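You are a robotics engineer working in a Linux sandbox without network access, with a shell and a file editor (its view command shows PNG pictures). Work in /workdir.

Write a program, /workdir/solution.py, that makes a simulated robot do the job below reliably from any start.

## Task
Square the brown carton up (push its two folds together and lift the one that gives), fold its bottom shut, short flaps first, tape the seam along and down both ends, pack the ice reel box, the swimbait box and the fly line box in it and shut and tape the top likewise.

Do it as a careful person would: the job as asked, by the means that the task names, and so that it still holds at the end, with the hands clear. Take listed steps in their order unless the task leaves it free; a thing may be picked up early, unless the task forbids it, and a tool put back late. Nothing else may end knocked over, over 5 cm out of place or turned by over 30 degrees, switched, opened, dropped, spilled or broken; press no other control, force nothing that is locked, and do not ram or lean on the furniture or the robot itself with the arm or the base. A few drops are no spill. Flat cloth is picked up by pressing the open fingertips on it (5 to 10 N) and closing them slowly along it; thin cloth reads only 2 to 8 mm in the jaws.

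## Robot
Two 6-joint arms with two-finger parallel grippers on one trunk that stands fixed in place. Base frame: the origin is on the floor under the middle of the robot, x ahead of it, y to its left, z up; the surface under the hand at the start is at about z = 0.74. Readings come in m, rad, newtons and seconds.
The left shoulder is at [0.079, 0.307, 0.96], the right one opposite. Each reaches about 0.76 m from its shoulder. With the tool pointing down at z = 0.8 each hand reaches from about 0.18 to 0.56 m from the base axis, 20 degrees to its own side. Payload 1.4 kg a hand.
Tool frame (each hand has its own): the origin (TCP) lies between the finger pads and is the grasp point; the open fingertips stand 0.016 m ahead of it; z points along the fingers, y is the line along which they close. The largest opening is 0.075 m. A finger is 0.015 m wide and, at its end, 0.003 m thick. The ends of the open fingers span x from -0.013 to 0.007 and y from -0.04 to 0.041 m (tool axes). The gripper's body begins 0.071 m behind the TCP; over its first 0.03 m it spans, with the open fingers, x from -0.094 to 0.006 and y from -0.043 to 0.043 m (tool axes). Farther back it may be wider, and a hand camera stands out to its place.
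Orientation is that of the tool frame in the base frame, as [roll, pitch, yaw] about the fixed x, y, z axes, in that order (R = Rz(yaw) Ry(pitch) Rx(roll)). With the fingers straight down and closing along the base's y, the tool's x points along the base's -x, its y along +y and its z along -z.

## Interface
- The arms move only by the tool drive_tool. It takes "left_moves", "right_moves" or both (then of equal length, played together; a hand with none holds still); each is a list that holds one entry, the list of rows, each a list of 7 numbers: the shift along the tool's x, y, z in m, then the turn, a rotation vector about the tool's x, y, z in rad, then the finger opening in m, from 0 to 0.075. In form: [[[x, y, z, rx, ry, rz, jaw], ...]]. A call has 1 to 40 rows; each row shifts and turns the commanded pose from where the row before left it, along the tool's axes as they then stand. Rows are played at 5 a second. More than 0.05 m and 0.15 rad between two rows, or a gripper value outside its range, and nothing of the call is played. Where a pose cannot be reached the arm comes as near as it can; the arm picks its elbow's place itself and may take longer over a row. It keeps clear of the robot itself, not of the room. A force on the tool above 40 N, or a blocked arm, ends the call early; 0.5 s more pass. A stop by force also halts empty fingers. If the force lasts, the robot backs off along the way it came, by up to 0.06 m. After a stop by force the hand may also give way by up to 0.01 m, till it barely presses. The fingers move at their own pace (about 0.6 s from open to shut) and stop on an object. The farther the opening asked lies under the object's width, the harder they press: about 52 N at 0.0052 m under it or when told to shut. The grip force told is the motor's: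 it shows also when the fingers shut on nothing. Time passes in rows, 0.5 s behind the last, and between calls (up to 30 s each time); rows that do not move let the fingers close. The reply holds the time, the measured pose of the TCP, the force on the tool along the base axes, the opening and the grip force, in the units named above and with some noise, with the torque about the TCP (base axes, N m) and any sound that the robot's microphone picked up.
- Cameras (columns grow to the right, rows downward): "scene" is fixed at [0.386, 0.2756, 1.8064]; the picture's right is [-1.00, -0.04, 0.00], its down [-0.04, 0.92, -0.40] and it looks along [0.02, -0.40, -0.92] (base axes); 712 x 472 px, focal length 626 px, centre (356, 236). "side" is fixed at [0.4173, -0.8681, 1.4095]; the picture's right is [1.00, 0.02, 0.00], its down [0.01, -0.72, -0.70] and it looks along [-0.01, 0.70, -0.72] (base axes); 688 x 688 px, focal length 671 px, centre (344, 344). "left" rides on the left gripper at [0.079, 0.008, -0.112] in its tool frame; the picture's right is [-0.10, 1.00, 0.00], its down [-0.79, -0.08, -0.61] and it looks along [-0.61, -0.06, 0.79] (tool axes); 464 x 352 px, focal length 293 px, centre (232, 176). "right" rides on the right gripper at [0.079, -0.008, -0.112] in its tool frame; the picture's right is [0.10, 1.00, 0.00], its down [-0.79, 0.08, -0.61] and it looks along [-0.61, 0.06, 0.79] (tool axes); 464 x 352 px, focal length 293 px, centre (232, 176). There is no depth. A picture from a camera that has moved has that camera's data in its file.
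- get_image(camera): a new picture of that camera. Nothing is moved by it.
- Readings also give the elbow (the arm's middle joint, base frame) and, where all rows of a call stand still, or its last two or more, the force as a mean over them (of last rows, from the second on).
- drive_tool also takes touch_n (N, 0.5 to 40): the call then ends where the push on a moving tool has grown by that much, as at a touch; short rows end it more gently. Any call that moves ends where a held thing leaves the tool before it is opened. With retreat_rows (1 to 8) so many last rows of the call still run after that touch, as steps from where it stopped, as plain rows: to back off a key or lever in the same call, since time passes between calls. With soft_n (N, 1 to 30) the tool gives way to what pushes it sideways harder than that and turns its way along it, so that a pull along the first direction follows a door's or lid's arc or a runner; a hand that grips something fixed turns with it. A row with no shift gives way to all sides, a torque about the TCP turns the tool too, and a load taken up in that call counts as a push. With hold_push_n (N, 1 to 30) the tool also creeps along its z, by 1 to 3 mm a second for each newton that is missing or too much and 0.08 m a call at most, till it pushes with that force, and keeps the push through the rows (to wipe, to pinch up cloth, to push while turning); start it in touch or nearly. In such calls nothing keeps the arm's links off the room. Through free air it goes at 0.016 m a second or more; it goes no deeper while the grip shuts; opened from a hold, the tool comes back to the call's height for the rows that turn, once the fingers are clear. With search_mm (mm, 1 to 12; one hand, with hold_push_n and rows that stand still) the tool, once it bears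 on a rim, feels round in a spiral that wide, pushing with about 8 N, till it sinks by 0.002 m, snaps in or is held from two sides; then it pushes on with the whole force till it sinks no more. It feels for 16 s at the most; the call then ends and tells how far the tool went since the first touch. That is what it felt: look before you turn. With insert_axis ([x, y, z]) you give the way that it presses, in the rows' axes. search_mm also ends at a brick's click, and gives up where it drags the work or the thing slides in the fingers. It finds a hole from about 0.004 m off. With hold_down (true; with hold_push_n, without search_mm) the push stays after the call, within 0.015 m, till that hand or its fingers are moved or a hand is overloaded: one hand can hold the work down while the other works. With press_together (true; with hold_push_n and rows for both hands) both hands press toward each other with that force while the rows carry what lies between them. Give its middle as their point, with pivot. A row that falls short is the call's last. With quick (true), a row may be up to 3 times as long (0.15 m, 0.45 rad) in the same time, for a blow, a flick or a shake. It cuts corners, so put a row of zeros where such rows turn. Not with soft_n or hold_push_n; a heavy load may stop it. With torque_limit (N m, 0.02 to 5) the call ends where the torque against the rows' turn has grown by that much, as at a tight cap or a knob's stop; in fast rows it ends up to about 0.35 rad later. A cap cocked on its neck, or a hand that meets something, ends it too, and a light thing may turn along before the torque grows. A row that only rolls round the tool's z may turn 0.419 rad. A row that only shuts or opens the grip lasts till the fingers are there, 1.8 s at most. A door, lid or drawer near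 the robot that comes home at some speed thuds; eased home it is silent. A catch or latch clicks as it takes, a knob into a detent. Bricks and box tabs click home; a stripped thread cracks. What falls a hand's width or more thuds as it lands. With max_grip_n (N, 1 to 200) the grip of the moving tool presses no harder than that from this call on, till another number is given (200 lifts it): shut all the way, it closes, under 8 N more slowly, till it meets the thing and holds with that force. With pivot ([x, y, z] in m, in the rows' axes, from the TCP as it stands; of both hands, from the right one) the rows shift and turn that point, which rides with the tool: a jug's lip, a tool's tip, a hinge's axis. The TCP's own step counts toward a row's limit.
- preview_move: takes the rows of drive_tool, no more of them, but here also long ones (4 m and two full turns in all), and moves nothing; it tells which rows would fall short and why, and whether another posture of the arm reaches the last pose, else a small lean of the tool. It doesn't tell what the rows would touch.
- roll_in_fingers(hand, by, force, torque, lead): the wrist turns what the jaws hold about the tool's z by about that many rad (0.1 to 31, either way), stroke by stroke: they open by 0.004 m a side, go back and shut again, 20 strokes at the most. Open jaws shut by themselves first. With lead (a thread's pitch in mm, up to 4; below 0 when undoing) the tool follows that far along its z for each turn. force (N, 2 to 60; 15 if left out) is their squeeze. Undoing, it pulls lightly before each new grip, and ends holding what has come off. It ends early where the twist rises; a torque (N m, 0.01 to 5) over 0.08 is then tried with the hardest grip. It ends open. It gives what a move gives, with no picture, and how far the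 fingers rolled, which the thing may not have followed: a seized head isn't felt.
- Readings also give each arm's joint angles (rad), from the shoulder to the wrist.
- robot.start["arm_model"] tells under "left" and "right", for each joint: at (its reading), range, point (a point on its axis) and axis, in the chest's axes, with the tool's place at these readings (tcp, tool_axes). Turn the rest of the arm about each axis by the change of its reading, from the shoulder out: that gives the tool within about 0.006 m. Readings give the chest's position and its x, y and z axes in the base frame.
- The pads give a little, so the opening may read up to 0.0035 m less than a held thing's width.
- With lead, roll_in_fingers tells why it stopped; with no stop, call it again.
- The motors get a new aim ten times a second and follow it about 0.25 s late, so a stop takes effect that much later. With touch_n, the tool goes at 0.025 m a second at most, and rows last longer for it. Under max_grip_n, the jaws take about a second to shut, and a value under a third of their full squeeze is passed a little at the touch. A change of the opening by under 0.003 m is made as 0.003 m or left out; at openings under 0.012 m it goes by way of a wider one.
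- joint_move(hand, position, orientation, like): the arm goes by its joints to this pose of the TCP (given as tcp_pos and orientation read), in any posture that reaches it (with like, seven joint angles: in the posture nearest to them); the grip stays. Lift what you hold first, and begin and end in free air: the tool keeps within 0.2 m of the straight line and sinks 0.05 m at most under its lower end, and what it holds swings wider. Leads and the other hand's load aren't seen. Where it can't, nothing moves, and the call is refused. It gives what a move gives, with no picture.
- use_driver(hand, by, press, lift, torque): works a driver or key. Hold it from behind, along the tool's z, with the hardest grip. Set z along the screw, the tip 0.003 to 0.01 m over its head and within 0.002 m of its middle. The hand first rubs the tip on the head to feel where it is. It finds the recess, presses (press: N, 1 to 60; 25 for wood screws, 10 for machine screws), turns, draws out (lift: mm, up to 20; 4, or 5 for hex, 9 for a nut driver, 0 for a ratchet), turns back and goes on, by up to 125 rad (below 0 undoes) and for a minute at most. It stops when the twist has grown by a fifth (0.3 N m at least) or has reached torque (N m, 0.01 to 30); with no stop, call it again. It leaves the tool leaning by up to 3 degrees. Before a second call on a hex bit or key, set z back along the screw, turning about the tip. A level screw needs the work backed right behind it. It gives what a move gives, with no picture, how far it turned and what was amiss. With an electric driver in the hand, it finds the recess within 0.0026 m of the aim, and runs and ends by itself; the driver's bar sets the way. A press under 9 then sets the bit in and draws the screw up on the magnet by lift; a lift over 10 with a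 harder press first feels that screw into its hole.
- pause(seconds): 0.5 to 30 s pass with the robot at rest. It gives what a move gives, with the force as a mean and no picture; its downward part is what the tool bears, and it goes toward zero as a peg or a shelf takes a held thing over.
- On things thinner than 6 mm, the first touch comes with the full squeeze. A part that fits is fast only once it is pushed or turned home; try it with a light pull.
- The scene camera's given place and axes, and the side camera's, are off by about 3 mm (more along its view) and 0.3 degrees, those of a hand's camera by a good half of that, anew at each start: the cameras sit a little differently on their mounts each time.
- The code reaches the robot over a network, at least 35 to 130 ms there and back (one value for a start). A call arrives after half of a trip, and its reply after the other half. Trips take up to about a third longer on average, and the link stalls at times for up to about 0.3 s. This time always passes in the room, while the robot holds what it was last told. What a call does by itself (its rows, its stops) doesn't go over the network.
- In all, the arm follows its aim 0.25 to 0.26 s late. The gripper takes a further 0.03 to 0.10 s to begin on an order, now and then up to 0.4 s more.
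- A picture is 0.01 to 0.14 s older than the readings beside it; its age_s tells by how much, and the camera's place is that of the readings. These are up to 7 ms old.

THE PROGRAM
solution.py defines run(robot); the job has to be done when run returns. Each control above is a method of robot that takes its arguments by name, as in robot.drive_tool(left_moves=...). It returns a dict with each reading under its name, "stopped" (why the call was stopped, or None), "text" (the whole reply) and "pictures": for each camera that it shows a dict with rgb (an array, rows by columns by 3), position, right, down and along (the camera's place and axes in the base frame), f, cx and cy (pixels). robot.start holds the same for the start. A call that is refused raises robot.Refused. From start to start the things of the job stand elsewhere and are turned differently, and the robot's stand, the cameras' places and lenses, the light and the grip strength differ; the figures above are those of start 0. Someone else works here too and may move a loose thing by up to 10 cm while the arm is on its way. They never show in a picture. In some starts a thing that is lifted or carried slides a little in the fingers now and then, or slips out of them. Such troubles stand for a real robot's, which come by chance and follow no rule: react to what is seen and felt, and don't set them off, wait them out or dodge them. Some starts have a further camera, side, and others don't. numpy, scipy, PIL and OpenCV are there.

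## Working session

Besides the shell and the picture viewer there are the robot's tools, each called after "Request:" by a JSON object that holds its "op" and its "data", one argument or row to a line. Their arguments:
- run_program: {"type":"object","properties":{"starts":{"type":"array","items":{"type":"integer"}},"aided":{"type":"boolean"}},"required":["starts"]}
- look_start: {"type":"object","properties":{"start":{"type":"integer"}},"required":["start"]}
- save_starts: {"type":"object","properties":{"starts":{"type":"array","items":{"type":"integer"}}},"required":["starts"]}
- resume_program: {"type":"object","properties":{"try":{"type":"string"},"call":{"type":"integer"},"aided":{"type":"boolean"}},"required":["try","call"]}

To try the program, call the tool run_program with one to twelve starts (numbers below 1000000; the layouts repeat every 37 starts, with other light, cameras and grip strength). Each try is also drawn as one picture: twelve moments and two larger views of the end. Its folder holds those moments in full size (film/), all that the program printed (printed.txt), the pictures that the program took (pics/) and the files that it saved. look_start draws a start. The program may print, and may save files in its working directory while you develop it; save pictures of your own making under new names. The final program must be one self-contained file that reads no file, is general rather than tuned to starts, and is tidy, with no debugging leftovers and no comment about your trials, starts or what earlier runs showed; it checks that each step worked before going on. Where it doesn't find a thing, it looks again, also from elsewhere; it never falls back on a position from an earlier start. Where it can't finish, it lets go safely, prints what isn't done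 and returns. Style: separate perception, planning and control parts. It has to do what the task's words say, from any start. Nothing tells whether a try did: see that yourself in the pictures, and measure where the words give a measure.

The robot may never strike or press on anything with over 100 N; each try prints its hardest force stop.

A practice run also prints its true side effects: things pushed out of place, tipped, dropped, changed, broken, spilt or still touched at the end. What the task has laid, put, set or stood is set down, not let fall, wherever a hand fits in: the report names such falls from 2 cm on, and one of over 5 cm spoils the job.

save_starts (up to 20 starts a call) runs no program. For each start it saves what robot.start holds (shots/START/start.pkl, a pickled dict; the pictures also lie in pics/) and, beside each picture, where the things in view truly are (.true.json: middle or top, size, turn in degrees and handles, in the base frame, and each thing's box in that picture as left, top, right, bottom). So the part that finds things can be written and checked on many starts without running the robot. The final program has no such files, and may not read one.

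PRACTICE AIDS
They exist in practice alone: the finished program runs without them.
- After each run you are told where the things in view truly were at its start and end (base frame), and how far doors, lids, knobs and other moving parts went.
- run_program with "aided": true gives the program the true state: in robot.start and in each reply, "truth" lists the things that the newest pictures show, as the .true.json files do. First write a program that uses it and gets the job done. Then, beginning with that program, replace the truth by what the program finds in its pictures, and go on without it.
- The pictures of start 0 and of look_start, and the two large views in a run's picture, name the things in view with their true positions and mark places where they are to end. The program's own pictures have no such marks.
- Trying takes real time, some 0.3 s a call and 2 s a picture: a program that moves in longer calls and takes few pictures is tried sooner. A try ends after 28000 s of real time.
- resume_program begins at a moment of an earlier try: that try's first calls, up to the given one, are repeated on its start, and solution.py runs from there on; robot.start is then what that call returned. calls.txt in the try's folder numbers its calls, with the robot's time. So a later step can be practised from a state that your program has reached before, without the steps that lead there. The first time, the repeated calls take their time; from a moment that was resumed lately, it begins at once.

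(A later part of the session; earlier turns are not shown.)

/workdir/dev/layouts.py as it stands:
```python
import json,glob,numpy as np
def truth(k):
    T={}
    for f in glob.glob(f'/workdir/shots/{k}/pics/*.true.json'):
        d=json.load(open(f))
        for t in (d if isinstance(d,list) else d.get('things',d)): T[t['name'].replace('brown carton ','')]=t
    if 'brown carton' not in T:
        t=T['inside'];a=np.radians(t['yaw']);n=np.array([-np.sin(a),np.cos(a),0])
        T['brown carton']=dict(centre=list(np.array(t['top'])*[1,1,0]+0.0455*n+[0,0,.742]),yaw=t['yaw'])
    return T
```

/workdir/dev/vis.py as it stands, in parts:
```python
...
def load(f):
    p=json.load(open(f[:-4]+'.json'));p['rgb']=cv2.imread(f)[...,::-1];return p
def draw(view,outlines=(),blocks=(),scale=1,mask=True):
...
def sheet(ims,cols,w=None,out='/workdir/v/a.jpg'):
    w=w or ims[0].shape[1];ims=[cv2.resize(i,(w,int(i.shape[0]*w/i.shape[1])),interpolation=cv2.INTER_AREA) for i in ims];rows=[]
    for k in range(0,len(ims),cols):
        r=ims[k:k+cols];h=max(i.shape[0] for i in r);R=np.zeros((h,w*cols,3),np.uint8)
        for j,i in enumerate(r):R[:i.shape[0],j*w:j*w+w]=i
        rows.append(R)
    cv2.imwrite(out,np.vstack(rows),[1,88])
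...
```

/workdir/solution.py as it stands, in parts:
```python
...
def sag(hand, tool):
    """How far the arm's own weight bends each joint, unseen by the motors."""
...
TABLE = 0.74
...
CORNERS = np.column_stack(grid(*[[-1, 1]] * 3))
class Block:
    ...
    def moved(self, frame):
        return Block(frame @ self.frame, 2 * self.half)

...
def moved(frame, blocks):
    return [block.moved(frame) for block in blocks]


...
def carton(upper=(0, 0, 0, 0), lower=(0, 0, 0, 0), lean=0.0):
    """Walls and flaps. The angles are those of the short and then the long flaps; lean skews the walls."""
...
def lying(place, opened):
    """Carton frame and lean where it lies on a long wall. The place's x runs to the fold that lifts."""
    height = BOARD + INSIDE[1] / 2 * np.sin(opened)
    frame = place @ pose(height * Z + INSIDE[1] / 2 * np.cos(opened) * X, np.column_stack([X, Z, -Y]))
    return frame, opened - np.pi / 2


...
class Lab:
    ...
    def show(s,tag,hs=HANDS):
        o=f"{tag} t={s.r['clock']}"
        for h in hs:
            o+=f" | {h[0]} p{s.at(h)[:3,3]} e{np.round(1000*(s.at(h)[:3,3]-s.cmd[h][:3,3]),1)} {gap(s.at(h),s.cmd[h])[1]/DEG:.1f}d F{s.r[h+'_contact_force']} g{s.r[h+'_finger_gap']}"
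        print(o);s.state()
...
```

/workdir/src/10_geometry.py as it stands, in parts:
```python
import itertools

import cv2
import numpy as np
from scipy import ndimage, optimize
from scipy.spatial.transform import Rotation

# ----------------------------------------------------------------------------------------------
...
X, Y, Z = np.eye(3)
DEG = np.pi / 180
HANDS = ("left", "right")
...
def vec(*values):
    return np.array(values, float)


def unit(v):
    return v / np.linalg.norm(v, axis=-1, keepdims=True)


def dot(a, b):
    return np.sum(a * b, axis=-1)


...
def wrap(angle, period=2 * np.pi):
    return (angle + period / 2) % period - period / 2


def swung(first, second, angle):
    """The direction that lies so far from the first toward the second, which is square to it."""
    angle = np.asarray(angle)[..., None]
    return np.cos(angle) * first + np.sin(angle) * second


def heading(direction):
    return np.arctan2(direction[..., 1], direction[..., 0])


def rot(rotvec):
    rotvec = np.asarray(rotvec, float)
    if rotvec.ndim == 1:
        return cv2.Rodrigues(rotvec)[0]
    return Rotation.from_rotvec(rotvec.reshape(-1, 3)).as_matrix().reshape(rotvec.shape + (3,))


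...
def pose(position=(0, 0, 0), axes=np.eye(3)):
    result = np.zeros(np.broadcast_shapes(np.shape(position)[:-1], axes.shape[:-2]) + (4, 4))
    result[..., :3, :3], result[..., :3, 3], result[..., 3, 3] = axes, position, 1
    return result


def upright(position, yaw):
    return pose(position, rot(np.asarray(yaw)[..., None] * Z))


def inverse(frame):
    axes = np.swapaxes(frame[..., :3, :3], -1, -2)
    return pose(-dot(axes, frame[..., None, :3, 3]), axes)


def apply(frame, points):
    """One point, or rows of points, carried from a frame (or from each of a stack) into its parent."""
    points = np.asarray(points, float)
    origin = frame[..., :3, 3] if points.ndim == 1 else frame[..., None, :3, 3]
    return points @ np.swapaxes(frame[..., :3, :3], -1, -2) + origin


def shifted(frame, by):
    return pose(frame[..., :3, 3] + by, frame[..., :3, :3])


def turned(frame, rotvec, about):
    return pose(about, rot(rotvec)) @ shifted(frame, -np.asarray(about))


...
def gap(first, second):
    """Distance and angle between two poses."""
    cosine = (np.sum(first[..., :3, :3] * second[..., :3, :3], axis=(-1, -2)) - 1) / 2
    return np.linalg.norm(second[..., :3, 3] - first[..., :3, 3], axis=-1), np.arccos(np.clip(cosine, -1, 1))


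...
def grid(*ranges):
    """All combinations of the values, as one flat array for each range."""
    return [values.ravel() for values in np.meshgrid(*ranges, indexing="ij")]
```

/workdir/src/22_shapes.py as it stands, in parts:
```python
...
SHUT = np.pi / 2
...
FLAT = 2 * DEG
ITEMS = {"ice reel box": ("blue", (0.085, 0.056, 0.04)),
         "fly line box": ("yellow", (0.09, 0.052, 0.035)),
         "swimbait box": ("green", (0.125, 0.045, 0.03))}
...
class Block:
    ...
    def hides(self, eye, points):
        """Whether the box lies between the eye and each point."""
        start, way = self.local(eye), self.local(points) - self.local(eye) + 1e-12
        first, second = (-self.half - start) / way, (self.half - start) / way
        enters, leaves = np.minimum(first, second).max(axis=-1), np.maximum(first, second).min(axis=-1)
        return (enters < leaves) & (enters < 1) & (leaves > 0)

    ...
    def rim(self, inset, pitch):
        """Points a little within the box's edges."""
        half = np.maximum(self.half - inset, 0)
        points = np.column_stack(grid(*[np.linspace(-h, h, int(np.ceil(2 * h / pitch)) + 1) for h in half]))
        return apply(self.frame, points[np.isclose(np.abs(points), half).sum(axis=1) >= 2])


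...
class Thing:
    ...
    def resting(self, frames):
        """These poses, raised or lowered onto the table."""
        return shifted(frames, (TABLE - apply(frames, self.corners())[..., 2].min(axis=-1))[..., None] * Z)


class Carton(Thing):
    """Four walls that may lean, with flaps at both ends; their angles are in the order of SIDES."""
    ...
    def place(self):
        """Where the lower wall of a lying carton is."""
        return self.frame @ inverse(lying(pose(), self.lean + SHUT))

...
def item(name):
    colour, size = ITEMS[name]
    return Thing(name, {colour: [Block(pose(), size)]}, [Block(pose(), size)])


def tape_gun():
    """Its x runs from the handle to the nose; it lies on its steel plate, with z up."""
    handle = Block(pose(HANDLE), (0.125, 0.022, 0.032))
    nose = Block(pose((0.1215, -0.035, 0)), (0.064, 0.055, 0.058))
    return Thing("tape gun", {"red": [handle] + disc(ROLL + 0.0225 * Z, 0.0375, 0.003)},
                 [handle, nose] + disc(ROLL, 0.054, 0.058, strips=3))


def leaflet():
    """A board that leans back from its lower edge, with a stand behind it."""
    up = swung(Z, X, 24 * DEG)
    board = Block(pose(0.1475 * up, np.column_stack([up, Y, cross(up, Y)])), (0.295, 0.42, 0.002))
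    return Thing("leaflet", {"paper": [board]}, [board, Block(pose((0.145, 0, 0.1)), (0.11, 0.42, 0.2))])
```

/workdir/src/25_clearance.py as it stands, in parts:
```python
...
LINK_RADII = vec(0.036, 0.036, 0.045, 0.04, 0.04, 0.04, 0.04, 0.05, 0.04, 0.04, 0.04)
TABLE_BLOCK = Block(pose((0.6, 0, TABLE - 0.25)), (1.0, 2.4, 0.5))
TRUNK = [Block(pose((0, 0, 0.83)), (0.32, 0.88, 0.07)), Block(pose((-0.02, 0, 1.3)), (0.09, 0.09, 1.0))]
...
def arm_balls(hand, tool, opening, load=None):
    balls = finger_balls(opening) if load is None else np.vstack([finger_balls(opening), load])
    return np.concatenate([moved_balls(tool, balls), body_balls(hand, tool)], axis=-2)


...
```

```bash
cd /workdir; cat > src/30_vision.py <<'EOF'
# ----------------------------------------------------------------------------------------------
# Perception: pictures, colours and outlines
# ----------------------------------------------------------------------------------------------

# A colour is a line of (log red/green, log blue/green) values from pale to deep, with a tolerance,
# and the least and the most brightness beside that of the table.
TABLE_COLOUR = vec(-0.06, 0.045)
COLOURS = {
    "card": ((0.28, -0.40), (0.40, -0.62), 0.12, (0.2, 9)),
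    "tape": ((0.47, -0.85), (0.66, -1.50), 0.15, (0.2, 9)),
    "blue": ((-0.27, 0.46), (-0.70, 0.95), 0.17, (0.12, 9)),
    "green": ((-0.36, -0.42), (-1.20, -0.95), 0.24, (0.15, 9)),
    "yellow": ((0.20, -0.90), (0.32, -2.40), 0.19, (0.2, 9)),
    "red": ((0.75, -0.05), (1.80, -0.20), 0.28, (0.2, 9)),
    "paper": ((0.0, -0.02), (0.12, -0.17), 0.08, (1.2, 9)),
    "table": ((-0.05, 0.03), (-0.10, 0.10), 0.06, (0.6, 1.35)),
}
EDGES = [(a, b) for a, b in itertools.combinations(range(8), 2) if np.abs(CORNERS[a] - CORNERS[b]).sum() == 2]


def sample(image, pixels):
    flat = pixels.reshape(-1, 2)[:, ::-1].T
    planes = image.reshape(*image.shape[:2], -1)
    values = [ndimage.map_coordinates(planes[..., k], flat, order=1, mode="nearest") for k in range(planes.shape[2])]
    return np.stack(values, axis=-1).reshape(pixels.shape[:-1] + image.shape[2:])


def camera_frame(picture):
    return pose(picture["position"], unit(np.array([picture[k] for k in ("right", "down", "along")])).T)


class View:
    """A picture with its camera's pose and a mask of the parts in which the robot is not in the way."""

    def __init__(self, camera, picture, calibration, arms):
        self.camera, self.given = camera, camera_frame(picture)
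        self.frame = calibration.camera(camera, self.given)
        self.focal, self.centre = picture["f"], vec(picture["cx"], picture["cy"]) - 0.5
        self.rgb = np.asarray(picture["rgb"], np.float32)
        self.free = np.ones(self.rgb.shape[:2], np.uint8)
        for balls in arms:
            for limb in np.split(balls, LIMB_ENDS):
                self.hide(limb)
        smooth = cv2.GaussianBlur(self.rgb, (0, 0), 0.7) + 3
        self.chroma, self.light = np.log(smooth[..., [0, 2]] / smooth[..., 1:2]), smooth.mean(axis=-1)
        self.balance()
        self.likeness = {}

    def hide(self, balls, margin=3):
        balls = balls[self.depth(balls[:, :3]) > 0.03]
        if len(balls):
            radii = self.focal * balls[:, 3] / self.depth(balls[:, :3]) + margin
            ring = swung(X[:2], Y[:2], np.arange(12) * np.pi / 6)
            self.fill(self.free, self.project(balls[:, :3])[:, None] + radii[:, None, None] * ring, 0)

    def balance(self):
        """Take out the picture's colour cast and brightness, by the table's colour."""
        x, y = grid(np.arange(0.2, 0.8, 0.015), np.arange(-0.7, 0.5, 0.015))
        pixels = self.project(np.column_stack([x, y, np.full(len(x), TABLE)]))
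        pixels = pixels[self.lookup(self.free, pixels) > 0]
        chroma, light = sample(self.chroma, pixels), sample(self.light, pixels)
        table = (np.linalg.norm(chroma - TABLE_COLOUR, axis=-1) < 0.13) & (light > 70) & (light < 200)
        if table.sum() > 40:
            self.chroma -= np.float32(np.median(chroma[table], axis=0) - TABLE_COLOUR)
        self.light /= np.median(light[table]) if table.sum() > 40 else 125

    def like(self, colour):
        """For each pixel, from 0 to 1, how well it matches the colour. Tape on card counts as card."""
        if colour not in self.likeness:
            pale, deep, tolerance, (dark, bright) = map(np.float32, COLOURS[colour])
            share = np.clip(dot(self.chroma - pale, deep - pale) / dot(deep - pale, deep - pale), 0, 1)
            off = self.chroma - pale - share[..., None] * (deep - pale)
            likeness = ((self.light > dark) & (self.light < bright)) / (1 + (dot(off, off) / tolerance ** 2) ** 2)
            self.likeness[colour] = np.maximum(likeness, self.like("tape")) if colour == "card" else likeness
        return self.likeness[colour]

    def project(self, points, frame=None):
        local = apply(inverse(self.frame if frame is None else frame), points)
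        return self.centre + self.focal * local[..., :2] / np.maximum(local[..., 2:], 0.01)

    def depth(self, points):
        return (points - self.frame[:3, 3]) @ self.frame[:3, 2]

    def clear_to(self, points, blocks):
        """Which points the camera has in sight, with neither the robot nor these blocks in the way."""
        seen = (self.lookup(self.free, self.project(points)) > 0) & (self.depth(points) > 0.03)
        for block in blocks:
            seen &= ~block.hides(self.frame[:3, 3], points)
        return seen

    @staticmethod
    def lookup(image, pixels):
        column, row = np.moveaxis(np.rint(pixels).astype(int), -1, 0)
        within = (column >= 0) & (column < image.shape[1]) & (row >= 0) & (row < image.shape[0])
        return image[row * within, column * within] * within

    @staticmethod
    def fill(mask, pixels, value):
        hull = cv2.convexHull(np.int32(8 * np.clip(pixels, -3000, 3000)).reshape(-1, 2))
        cv2.fillConvexPoly(mask, hull, value, shift=3)

    def cover(self, blocks):
        """The pixels that these blocks would cover."""
        mask = np.zeros_like(self.free)
        for block in blocks:
            if self.depth(block.corners()).max() > 0.02:
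                self.fill(mask, self.project(block.corners()), 1)
        return mask


class Outline:
    """Points on the silhouette of some blocks, as one view would show it, with their outward normals."""

    def __init__(self, view, blocks, hiding=(), pitch=6):
        self.view = view
        owners, points, normals = [np.zeros(0, int)], [np.zeros((0, 3))], [np.zeros((0, 2))]
        for index, block in enumerate(blocks):
            facing = CORNERS * block.local(view.frame[:3, 3]) > block.half
            corners = view.project(block.corners())
            for a, b in EDGES:
                length = np.hypot(*(corners[b] - corners[a]))
                count = round(min(length, 600) / pitch)
                if count and facing[a][CORNERS[a] == CORNERS[b]].sum() == 1:
                    normal = (corners[b] - corners[a])[::-1] * (1, -1) / length
                    shares = (np.arange(count)[:, None] + 0.5) / count
                    owners.append(np.full(count, index))
                    points.append((CORNERS[a] + shares * (CORNERS[b] - CORNERS[a])) * block.half)
                    normals.append(np.tile(normal * np.sign(normal @ (corners[a] - corners.mean(axis=0))), (count, 1)))
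        self.owners, self.points, self.normals = map(np.concatenate, (owners, points, normals))
        places = self.places(blocks)
        pixels, covered = view.project(places), view.cover(blocks)
        keep = view.clear_to(places, hiding)
        for out in (-3, 3):
            keep &= view.lookup(view.free, pixels + out * self.normals) > 0
        for out in (2, 4):
            keep &= view.lookup(covered, pixels + out * self.normals) == 0
        self.owners, self.points, self.normals, self.pixels = (
            values[keep] for values in (self.owners, self.points, self.normals, pixels))
        self.scale = view.focal / max(view.depth(blocks[0].frame[:3, 3]), 0.1)
        self.edges, self.weights = self.pixels, np.zeros(len(self.pixels))

    def places(self, blocks):
        frames = np.array([block.frame for block in blocks])[self.owners]
        return dot(frames[:, :3, :3], self.points[:, None]) + frames[:, :3, 3]

    def search(self, colour, within):
        """Find along each normal where the colour ends, within some distance on the thing."""
        if len(self.pixels):
            reach = int(np.clip(within * self.scale, 3, 40))
            steps = np.arange(-reach - 3, reach + 4)
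            lines = self.pixels[:, None] + steps[:, None] * self.normals[:, None]
            likeness = sample(self.view.like(colour), lines)
            free = ndimage.minimum_filter1d(self.view.lookup(self.view.free, lines), 7, axis=1)
            drops = (free * ndimage.correlate1d(likeness, vec(1, 1, 1, 0, -1, -1, -1) / 3, axis=1))[:, 3:-3]
            best = np.argmax(drops * (1 - 0.3 * (steps[3:-3] / reach) ** 2), axis=1)
            self.weights = np.clip(2 * drops[np.arange(len(best)), best] - 0.5, 0, 1)
            self.edges = self.pixels + self.sharpened(self.sharpened(steps[3:-3][best]))[:, None] * self.normals
        return self

    def sharpened(self, offsets):
        across = offsets[:, None] + np.linspace(-2.5, 2.5, 11)
        rgb = sample(self.view.rgb, self.pixels[:, None] + across[..., None] * self.normals[:, None])
        contrast = unit(rgb[:, :2].mean(axis=1) - rgb[:, -2:].mean(axis=1) + 1e-3)
        contrast -= 0.8 * contrast.mean(axis=1, keepdims=True)
        falls = np.maximum(-np.diff(dot(rgb, contrast[:, None]), axis=1), 1e-3) ** 2
        return dot(falls, across[:, 1:] - 0.25) / falls.sum(axis=1)

    def misses(self, blocks, frame=None):
        """How far the points lie beyond their edges, as a length on the thing."""
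        return dot(self.view.project(self.places(blocks), frame) - self.edges, self.normals) / self.scale


def adjust(misses, weights, values, spread, width):
    """Robust Gauss-Newton steps toward small weighted misses, for values that are expected near zero."""
    base = misses(values)
    slopes = np.column_stack([(misses(values + 0.01 * step) - base) * 100 for step in np.diag(spread)])
    change = np.zeros(len(values))
    for scale in width * vec(3, 2, 1.5, 1, 1, 1):
        trust = weights / (1 + ((base + slopes @ change) / scale) ** 2) ** 2 / width ** 2
        normal = slopes.T @ (slopes * trust[:, None]) + np.eye(len(values))
        change = -np.linalg.solve(normal, slopes.T @ (trust * base) + values / spread)
    return values + change * spread


def agreement(outlines, blocks, within=0.0025):
    """How many points of the outlines lie on edges in the pictures, and what share of all they are."""
    hits = np.concatenate([(line.weights > 0.3) & (np.abs(line.misses(blocks)) < within) for line in outlines])
    return hits.sum(), hits.sum() / max(len(hits), 1)


EOF
cat > src/32_finding.py <<'EOF'
# ----------------------------------------------------------------------------------------------
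# Perception: calibration, and finding the things
# ----------------------------------------------------------------------------------------------

JOINT_DOUBT = vec(0.5, 1.0, 1.0, 2.0, 2.0, 3.0) * DEG
MOUNT_DOUBT = vec(*[0.0018] * 3, *[0.2 * DEG] * 3)
FIXED_DOUBT = vec(0.003, 0.003, 0.006, *[0.3 * DEG] * 3)
PLACE_DOUBT = vec(0.03, 0.03, 0.3)
NARROWING = (0.024, 0.012, 0.006, 0.003, 0.003)


def read_pose(reading, hand):
    return pose(reading[hand + "_tcp_pos"], Rotation.from_euler("xyz", reading[hand + "_orientation"]).as_matrix())


def nudged(frame, values):
    """A pose slid along the table and turned about its own place."""
    return shifted(turned(frame, values[2] * Z, frame[:3, 3]), (values[0], values[1], 0))


class Calibration:
    """What lies between the told poses of hands and cameras and the true ones."""

    def __init__(self, start):
        self.cameras = list(start["pictures"])
        self.mounts = {hand: inverse(read_pose(start, hand)) @ camera_frame(start["pictures"][hand]) for hand in HANDS}
        self.doubt = np.concatenate([JOINT_DOUBT] * 2 + [MOUNT_DOUBT if c in HANDS else FIXED_DOUBT for c in self.cameras])
        self.values = np.zeros(len(self.doubt))

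    def bent(self, hand, tool, sense):
        offsets = self.values.reshape(-1, 6)[HANDS.index(hand)]
        return bent(hand, tool, sense * (offsets + sag(hand, tool))) @ inverse(bent(hand, tool, 0)) @ tool

    def true(self, hand, read):
        return self.bent(hand, read, 1)

    def read(self, hand, true):
        return self.bent(hand, true, -1)

    def camera(self, camera, given):
        if camera in HANDS:
            given = self.true(camera, given @ inverse(self.mounts[camera])) @ self.mounts[camera]
        error = self.values.reshape(-1, 6)[2 + self.cameras.index(camera)]
        return given @ pose(error[:3], rot(error[3:]))

    def fit(self, views, carton, hiding):
        """Fit all errors, and the carton's place, to its outline in many views. Gives the worst agreement."""
        start, values = carton.frame, np.append(self.values, np.zeros(3))

        def misses(trial):
            self.values, carton.frame = trial[:-3], nudged(start, trial[-3:])
            blocks = carton.blocks()
            for view in views:
                view.frame = self.camera(view.camera, view.given)
            return np.concatenate([line.misses(blocks) for line in lines])

        for within in (0.036, 0.024) + NARROWING:
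            lines = [Outline(view, carton.blocks(), hiding).search("card", within) for view in views]
            weights = 0.05 * np.concatenate([line.weights for line in lines])
            values = adjust(misses, weights, values, np.append(self.doubt, PLACE_DOUBT), within / 3)
            misses(values)
        return min(agreement([line], carton.blocks())[1] for line in lines if len(line.pixels) > 40)


def fitted(views, shape, spread, hiding, narrowing=NARROWING):
    """Fit the values of a shape, which gives a thing for any values, to the views.

    Gives the thing, how many points of its outline agree with the pictures and what share they are.
    """
    values = np.zeros(len(spread))
    (colour, _), = shape(values).parts.items()

    def seen(trial):
        thing = shape(trial)
        return moved(thing.frame, thing.parts[colour])

    def misses(trial):
        blocks = seen(trial)
        return np.concatenate([line.misses(blocks) for line in lines])

    for within in narrowing:
        lines = [Outline(view, seen(values), hiding).search(colour, within) for view in views]
        weights = np.concatenate([line.weights * (0.15 if line.view.camera in HANDS else 0.1) for line in lines])
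        values = adjust(misses, weights, values, spread, within / 3)
    return (shape(values), *agreement(lines, seen(values)))


def at(thing, frame):
    twin = copy.copy(thing)
    twin.frame = frame
    return twin


def refined(views, thing, hiding, narrowing=NARROWING):
    """The thing's place fitted from nearby."""
    return fitted(views, lambda values: at(thing, nudged(thing.frame, values)), PLACE_DOUBT, hiding, narrowing)


def likeliest(views, thing, frames, inset, pitch, count=1):
    """Those of many poses at which the thing's edges lie best within its colour."""
    (colour, blocks), = thing.parts.items()
    points = np.vstack([block.rim(inset, pitch) for block in blocks])
    points = points[np.unique(np.rint(points / (0.7 * pitch)), axis=0, return_index=True)[1]]
    votes = [(view, view.free * np.minimum(2.5 * cv2.blur(view.like(colour), (3, 3)) - 1, 1)) for view in views]
    scores = np.concatenate([sum(view.lookup(vote, view.project(apply(part, points))).sum(axis=-1) for view, vote in votes)
                             for part in np.array_split(frames, len(frames) // 2000 + 1)])
    chosen = []
    for _ in range(count):
        chosen.append(frames[scores.argmax()])
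        distance, angle = gap(frames, chosen[-1])
        scores[(distance < 0.04) & (angle < 25 * DEG)] = -np.inf
    return chosen


def scattered(frame, spots, turns):
    """A pose moved to each spot on the table and turned by each angle."""
    spot, turn = grid(np.arange(len(spots)), turns)
    return upright(np.column_stack([spots[spot], np.full(len(spot), frame[2, 3])]), turn) @ pose(axes=frame[:3, :3])


def spots_in(xs, ys, pitch):
    return np.column_stack(grid(np.arange(*xs, pitch), np.arange(*ys, pitch)))


def spots_with(views, colour, height, count):
    """The spots above the table at which the views agree best on this colour."""
    spots = spots_in((0.1, 0.9), (-0.85, 0.6), 0.008)
    points = np.column_stack([spots, np.full(len(spots), height)])
    votes = sum(view.lookup(view.free * (cv2.blur(view.like(colour), (5, 5)) - 0.2), view.project(points))
                for view in views)
    best = np.argsort(-votes)[:count]
    return spots[best[votes[best] > 0.2]]


def best_fit(views, things, hiding, least=25, share=0.5):
    """The best of several guesses after fitting, or None if the pictures bear none of them out."""
    fits = [refined(views, thing, hiding, NARROWING[1:]) for thing in things]
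    fits = [fit for fit in fits if fit[1] >= least and fit[2] >= share]
    return max(fits, key=lambda fit: fit[1] * fit[2])[0] if fits else None


def find_small(views, thing, attitudes, hiding):
    """An item or the tape gun, anywhere on the table and resting in one of these attitudes."""
    (colour, blocks), = thing.parts.items()
    spots, guesses = spots_with(views, colour, TABLE + 0.03, 150), []
    for axes in attitudes if len(spots) else ():
        frames = scattered(thing.resting(pose(axes=axes)), spots, np.arange(0, 360, 10) * DEG)
        frames = shifted(frames, (frames[:, :3, 3] - apply(frames, blocks[0].frame[:3, 3])) * (1, 1, 0))
        guesses += [at(thing, frame) for frame in likeliest(views, thing, frames, 0.004, 0.012, count=3)]
    return best_fit(views, guesses, hiding)


def find_carton(views, carton, hiding):
    """The carton anywhere on the table, in the shape and attitude that it has."""
    frames = scattered(carton.frame, spots_in((0.2, 0.66), (-0.5, 0.3), 0.015), np.arange(-90, 90, 6) * DEG)
    guesses = [at(carton, frame) for frame in likeliest(views, carton, frames, 0.008, 0.06, count=3)]
    return best_fit(views, [refined(views, guess, hiding, NARROWING[:1])[0] for guess in guesses], hiding, 60, 0.4)


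def right_way_round(views, carton):
    """The flat carton or its half turn, whichever has the slots of its upper layer on dark lines."""
    def darkness(twin):
        along, end, across = grid(np.linspace(0.065, 0.115, 8), [-1, 1], np.linspace(-0.012, 0.012, 17))
        points = apply(twin.place(), np.column_stack([0.04 + across, end * along, np.full(len(end), 0.01)]))
        total = 0
        for view in views:
            light = sample(view.light, view.project(points)).reshape(-1, 17)
            seen = view.clear_to(points, ()).reshape(-1, 17).all(axis=1)
            total += np.sum(seen * (np.median(light, axis=1) - light.min(axis=1) - 0.2))
        return total

    return max(carton, at(carton, nudged(carton.frame, (0, 0, np.pi))), key=darkness)


def find_leaflet(views, hiding):
    board = at(leaflet(), pose(TABLE * Z))
    frames = scattered(board.frame, spots_in((0.45, 0.9), (-0.45, 0.2), 0.012), np.arange(-28, 29, 4) * DEG)
    guesses = [at(board, frame) for frame in likeliest(views, board, frames, 0.007, 0.02, count=3)]
    return best_fit(views, guesses, hiding, 25, 0.3)


def find_table(views):
    """The outline of the part of the table that the views show."""
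    xs, ys = np.arange(0.0, 1.0, 0.01), np.arange(-1.0, 0.8, 0.01)
    points = np.column_stack(grid(xs, ys, [TABLE]))
    votes = sum(view.lookup(view.free * (view.like("table") - 0.3), view.project(points)) for view in views)
    patches, count = ndimage.label(ndimage.binary_opening(votes.reshape(len(xs), -1) > 0.2, iterations=2))
    sizes = np.bincount(patches.ravel(), minlength=2)[1:]
    table = np.isin(patches, 1 + np.flatnonzero(sizes > 0.15 * sizes.max())).ravel()
    return ConvexHull(points[table, :2]).equations if count else None


EOF
python3 - <<'EOF'
s=open('/workdir/src/10_geometry.py').read()
s=s.replace("import itertools\n","import copy\nimport itertools\n").replace("from scipy import ndimage, optimize\n","from scipy import ndimage\nfrom scipy.spatial import ConvexHull\n")
open('/workdir/src/10_geometry.py','w').write(s)
s=open('/workdir/src/25_clearance.py').read()
s=s.replace("TABLE_BLOCK =","LIMB_ENDS = (15, 30, 39, 42, 47, 49, 55)\nTABLE_BLOCK =")
open('/workdir/src/25_clearance.py','w').write(s)
EOF
mkdir -p old; cp solution.py old/exp_t8_solution.py
cat > dev/find.py <<'EOF'
from vis import *
import time
def views_of(s):
    cal=Calibration(s);arms=[arm_balls(h,cal.true(h,read_pose(s,h)),.075) for h in HANDS]
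    return cal,[View(n,p,cal,arms) for n,p in s['pictures'].items()]
def err(t,c,yaw,per): return 'NONE' if t is None else f'{1000*np.linalg.norm(t[:2,3]-c[:2]):4.1f}/{wrap(heading(t[:3,0])-yaw*DEG,per)/DEG:+4.1f}'
if __name__=='__main__':
  ims=[]
  for k in map(int,sys.argv[1:]) if len(sys.argv)>1 else range(37):
    t0=time.time();s=pickle.load(open(f'/workdir/shots/{k}/start.pkl','rb'));T=truth(k);cal,V=views_of(s);o=f'{k:2}'
    c=find_carton(V,Carton(frame=lying(upright(TABLE*Z,-SHUT),FLAT)),TRUNK)
    if c: w=cal.fit(V,c,TRUNK);c=right_way_round(V,c);o+=f' w{w:.2f}'
    o+=' carton '+err(c and c.place(),np.array(T['brown carton']['centre']),T['brown carton']['yaw'],2*np.pi);th=[c]
    for n in ITEMS:
        f=find_small(V,item(n),[np.eye(3)],TRUNK);o+=f' {n[:3]} '+err(f and f.frame,np.array(T[n]['centre']),T[n]['yaw'],np.pi);th.append(f)
    g=find_small(V,tape_gun(),[np.eye(3)],TRUNK);t=T.get('red tape gun');o+=' gun '+(err(g and g.frame,np.array(t['centre']),t['yaw'],2*np.pi) if t else str(g and g.frame[:2,3].round(3)));th.append(g)
    l=find_leaflet(V,TRUNK);o+=f' leaf {l and np.r_[l.frame[:2,3],heading(l.frame[:3,0])].round(2)}';th.append(l)
    e=find_table(V);ext=lambda p,d:min((-(e[:,:2]@p+e[:,2])/(e[:,:2]@d))[e[:,:2]@d>1e-6]);o+=f' table {.45-ext(vec(.45,0),vec(-1,0)):.2f} {ext(vec(.45,0),vec(0,1)):.2f} {-ext(vec(.45,0),vec(0,-1)):.2f}'
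    print(o,f'{time.time()-t0:.0f}s',flush=True)
    if len(sys.argv)>1: ims+=[draw(v,blocks=[b for t in th if t for b in moved(t.frame,list(t.parts.values())[0])]) for v in V]
  if ims:sheet(ims,4,480)
EOF
cd dev; OMP_NUM_THREADS=1 python3 find.py
```

```text
 0 w0.91 carton  5.1/+0.2 ice NONE fly  4.8/+2.0 swi  4.5/-0.7 gun [ 0.468 -0.592] leaf [ 0.63 -0.27  0.29] table 0.25 0.38 -0.74 2s
 1 w0.73 carton  3.4/-0.4 ice  3.3/+2.7 fly  4.4/-0.1 swi  6.3/+0.3 gun [ 0.464 -0.543] leaf [ 0.7  -0.34 -0.06] table 0.25 0.44 -0.72 2s
 2 w0.82 carton  2.3/-0.1 ice NONE fly  1.6/+0.3 swi  1.5/+0.1 gun [ 0.363 -0.544] leaf [ 0.6  -0.25 -0.12] table 0.16 0.43 -0.68 2s
 3 w0.74 carton  2.2/-0.4 ice  4.0/+0.5 fly  1.4/+0.3 swi  2.9/+0.1 gun [ 0.514 -0.396] leaf [ 0.77 -0.14 -0.02] table 0.30 0.53 -0.63 2s
 4 w0.16 carton  7.0/+0.2 ice NONE fly NONE swi NONE gun [ 0.423 -0.593] leaf [ 0.63 -0.25  0.33] table 0.21 0.39 -0.93 2s
 5 w0.81 carton  1.4/-0.0 ice NONE fly  1.2/+3.0 swi  2.3/-0.3 gun [ 0.416 -0.397] leaf [ 0.65 -0.04 -0.  ] table 0.21 0.58 -0.31 3s
 6 w0.86 carton  3.5/+0.1 ice  2.6/-0.2 fly  3.5/+0.1 swi  3.3/-0.5 gun [ 0.521 -0.494] leaf [ 0.77 -0.24  0.04] table 0.29 0.48 -0.50 2s
 7 w0.81 carton  6.5/+0.5 ice 11.6/+8.2 fly  8.9/-0.4 swi  6.7/+0.2 gun  3.2/+1.6 leaf [ 0.61 -0.23  0.17] table 0.15 0.37 -0.76 2s
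 8 w0.61 carton  4.2/-0.3 ice NONE fly  3.9/+0.7 swi  4.7/+1.1 gun  4.3/+0.6 leaf None table 0.29 0.42 -0.78 2s
 9 w0.57 carton  3.4/+0.1 ice NONE fly NONE swi  3.0/-0.5 gun None leaf [ 0.74 -0.17 -0.01] table 0.26 0.40 -0.48 2s
10 w0.94 carton  0.4/-0.1 ice  1.0/+0.3 fly  0.8/+0.6 swi  2.5/-0.2 gun  3.8/+1.0 leaf [ 0.71 -0.21  0.04] table 0.26 0.42 -0.86 2s
11 w0.82 carton  0.8/+0.2 ice  1.8/+1.2 fly  1.9/-0.2 swi  2.1/-0.4 gun [ 0.415 -0.447] leaf None table 0.20 0.50 -0.76 2s
12 carton NONE ice NONE fly NONE swi NONE gun  9.7/+0.4 leaf [ 0.79 -0.34 -0.2 ] table 0.29 0.38 -0.90 2s
13 carton NONE ice  0.9/+0.1 fly NONE swi  2.7/-2.6 gun [ 0.362 -0.549] leaf None table 0.16 0.45 -0.47 2s
14 w0.90 carton  2.9/-0.0 ice NONE fly  4.1/-0.8 swi  2.0/+0.9 gun [ 0.466 -0.499] leaf [ 0.68 -0.08  0.07] table 0.25 0.47 -0.82 2s
15 w0.91 carton  2.1/-0.1 ice NONE fly  1.2/-0.4 swi  1.2/+0.5 gun  1.1/+1.3 leaf [ 0.66 -0.12  0.  ] table 0.20 0.55 -0.52 2s
16 carton NONE ice NONE fly NONE swi NONE gun [ 0.567 -0.544] leaf [ 0.81 -0.16  0.05] table 0.32 0.44 -0.67 2s
17 w0.74 carton  4.3/-0.1 ice  3.2/+0.6 fly  5.2/+2.1 swi NONE gun [ 0.368 -0.49 ] leaf [ 0.62 -0.18  0.04] table 0.16 0.49 -0.54 2s
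18 w0.31 carton  0.9/+0.2 ice NONE fly  1.7/-0.2 swi  2.4/-0.4 gun None leaf [ 0.65 -0.04 -0.16] table 0.25 0.58 -0.70 2s
19 carton NONE ice NONE fly NONE swi NONE gun None leaf [ 0.81 -0.05  0.01] table 0.30 0.56 -0.40 2s
20 carton NONE ice  2.8/+0.2 fly NONE swi  7.4/+3.0 gun NONE leaf [ 0.66  0.05 -0.09] table 0.21 0.59 -0.48 2s
21 w0.90 carton  4.9/-0.3 ice NONE fly  4.7/-0.2 swi NONE gun  3.4/+1.8 leaf [ 0.71 -0.28  0.03] table 0.25 0.45 -0.77 2s
22 w0.83 carton  0.3/-0.2 ice  1.2/-0.5 fly  1.2/-0.3 swi  0.6/+0.6 gun [ 0.416 -0.444] leaf [ 0.64 -0.19 -0.05] table 0.20 0.52 -0.76 2s
23 carton NONE ice NONE fly  2.4/+1.3 swi NONE gun [ 0.467 -0.496] leaf None table 0.26 0.49 -0.61 2s
24 w0.86 carton  3.0/-0.2 ice  6.4/+0.7 fly  4.6/+0.2 swi  3.5/-0.3 gun  2.5/+0.1 leaf [ 0.7  -0.13  0.14] table 0.25 0.53 -0.77 2s
25 w0.80 carton  0.5/+0.3 ice  0.1/+0.1 fly  0.5/-1.0 swi  1.3/+0.2 gun  4.7/+0.8 leaf [ 0.67 -0.1  -0.1 ] table 0.20 0.47 -0.78 2s
26 w0.74 carton  1.2/+0.0 ice  0.6/+1.8 fly  0.9/+1.2 swi  1.5/-0.0 gun [ 0.409 -0.618] leaf [ 0.58 -0.34 -0.16] table 0.17 0.37 -0.60 2s
27 w0.83 carton  2.1/+0.5 ice  2.5/+0.7 fly  2.5/+0.3 swi  0.7/+0.3 gun [ 0.414 -0.545] leaf [ 0.59 -0.2   0.11] table 0.20 0.43 -0.45 2s
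28 w0.85 carton  1.5/-0.2 ice  0.8/+0.1 fly  0.5/+0.1 swi  1.0/+0.5 gun  2.2/+0.9 leaf [ 0.69 -0.06  0.07] table 0.20 0.57 -0.72 2s
29 w0.95 carton  4.0/-0.5 ice  5.3/-0.1 fly  7.0/-0.5 swi NONE gun [ 0.519 -0.597] leaf [ 0.8  -0.22  0.01] table 0.30 0.38 -0.90 2s
30 w0.14 carton  2.5/-0.1 ice NONE fly  2.3/-0.6 swi NONE gun [ 0.415 -0.544] leaf [ 0.67 -0.12 -0.07] table 0.20 0.43 -0.86 2s
31 w0.65 carton  2.8/+0.5 ice  1.8/-0.3 fly  2.5/-0.1 swi  2.6/-0.2 gun  3.0/+0.9 leaf [ 0.56 -0.15 -0.12] table 0.15 0.38 -0.91 2s
32 w0.87 carton  4.8/+0.7 ice NONE fly NONE swi  5.3/+0.9 gun [ 0.421 -0.587] leaf None table 0.21 0.38 -0.60 2s
33 w0.38 carton  1.2/-0.3 ice NONE fly  0.7/-0.0 swi NONE gun None leaf None table 0.25 0.51 -0.64 2s
34 w0.81 carton  1.8/+0.7 ice NONE fly NONE swi NONE gun [ 0.519 -0.545] leaf [ 0.68 -0.21  0.23] table 0.30 0.43 -0.86 2s
35 w0.91 carton  2.7/-0.1 ice NONE fly  4.8/+0.0 swi  3.4/+0.4 gun  5.9/+0.7 leaf None table 0.25 0.38 -0.61 2s
36 w0.79 carton  1.0/-0.3 ice NONE fly  2.2/+0.8 swi  1.6/+0.1 gun [ 0.516 -0.444] leaf None table 0.30 0.52 -0.54 2s/workdir/dev/find.py:18: RuntimeWarning: divide by zero encountered in divide
  e=find_table(V);ext=lambda p,d:min((-(e[:,:2]@p+e[:,2])/(e[:,:2]@d))[e[:,:2]@d>1e-6]);o+=f' table {.45-ext(vec(.45,0),vec(-1,0)):.2f} {ext(vec(.45,0),vec(0,1)):.2f} {-ext(vec(.45,0),vec(0,-1)):.2f}'
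```

```bash
cd /workdir/dev; cat > /tmp/lk.py <<'EOF'
import sys;sys.path.insert(0,'/workdir/dev')
from find import *
ims=[]
for k,n in((0,'scene'),(5,'scene'),(14,'left'),(15,'left'),(33,'scene'),(34,'scene'),(36,'scene'),(12,'scene'),(16,'scene'),(19,'scene'),(23,'scene'),(11,'scene')):
    s=pickle.load(open(f'/workdir/shots/{k}/start.pkl','rb'));cal,V=views_of(s);v=[v for v in V if v.camera==n][0]
    im=v.rgb[...,::-1]*.35
    for c,col in dict(card=(0,100,200),blue=(255,0,0),green=(0,255,0),yellow=(0,255,255),red=(0,0,255),paper=(255,255,255)).items(): im=im+v.like(c)[...,None]*np.array(col)*.65
    im[v.free==0]*=.4;ims.append(np.clip(im,0,255).astype(np.uint8))
    T=truth(k);px=v.project(np.array(T['ice reel box']['centre'])+.02*Z+np.c_[np.random.uniform(-.025,.025,(200,2)),np.zeros(200)]);print(k,np.percentile(sample(v.chroma,px),[20,50],axis=0)[:,0],np.percentile(sample(v.chroma,px),[80,50],axis=0)[:,1])
sheet(ims,4,480)
EOF
python3 /tmp/lk.py
```

```text
0 [-0.156 -0.065] [0.329 0.158]
5 [-0.108 -0.027] [0.241 0.108]
14 [-0.081 -0.015] [0.159 0.059]
15 [-0.048 -0.04 ] [0.033 0.024]
33 [-0.127 -0.059] [0.28  0.171]
34 [-0.166 -0.081] [0.314 0.148]
36 [-0.094 -0.053] [0.209 0.083]
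12 [-0.142 -0.027] [0.312 0.133]
16 [-0.118 -0.076] [0.254 0.199]
19 [-0.174 -0.1  ] [0.321 0.24 ]
23 [-0.172 -0.028] [0.346 0.131]
11 [-0.214 -0.063] [0.387 0.15 ]
```

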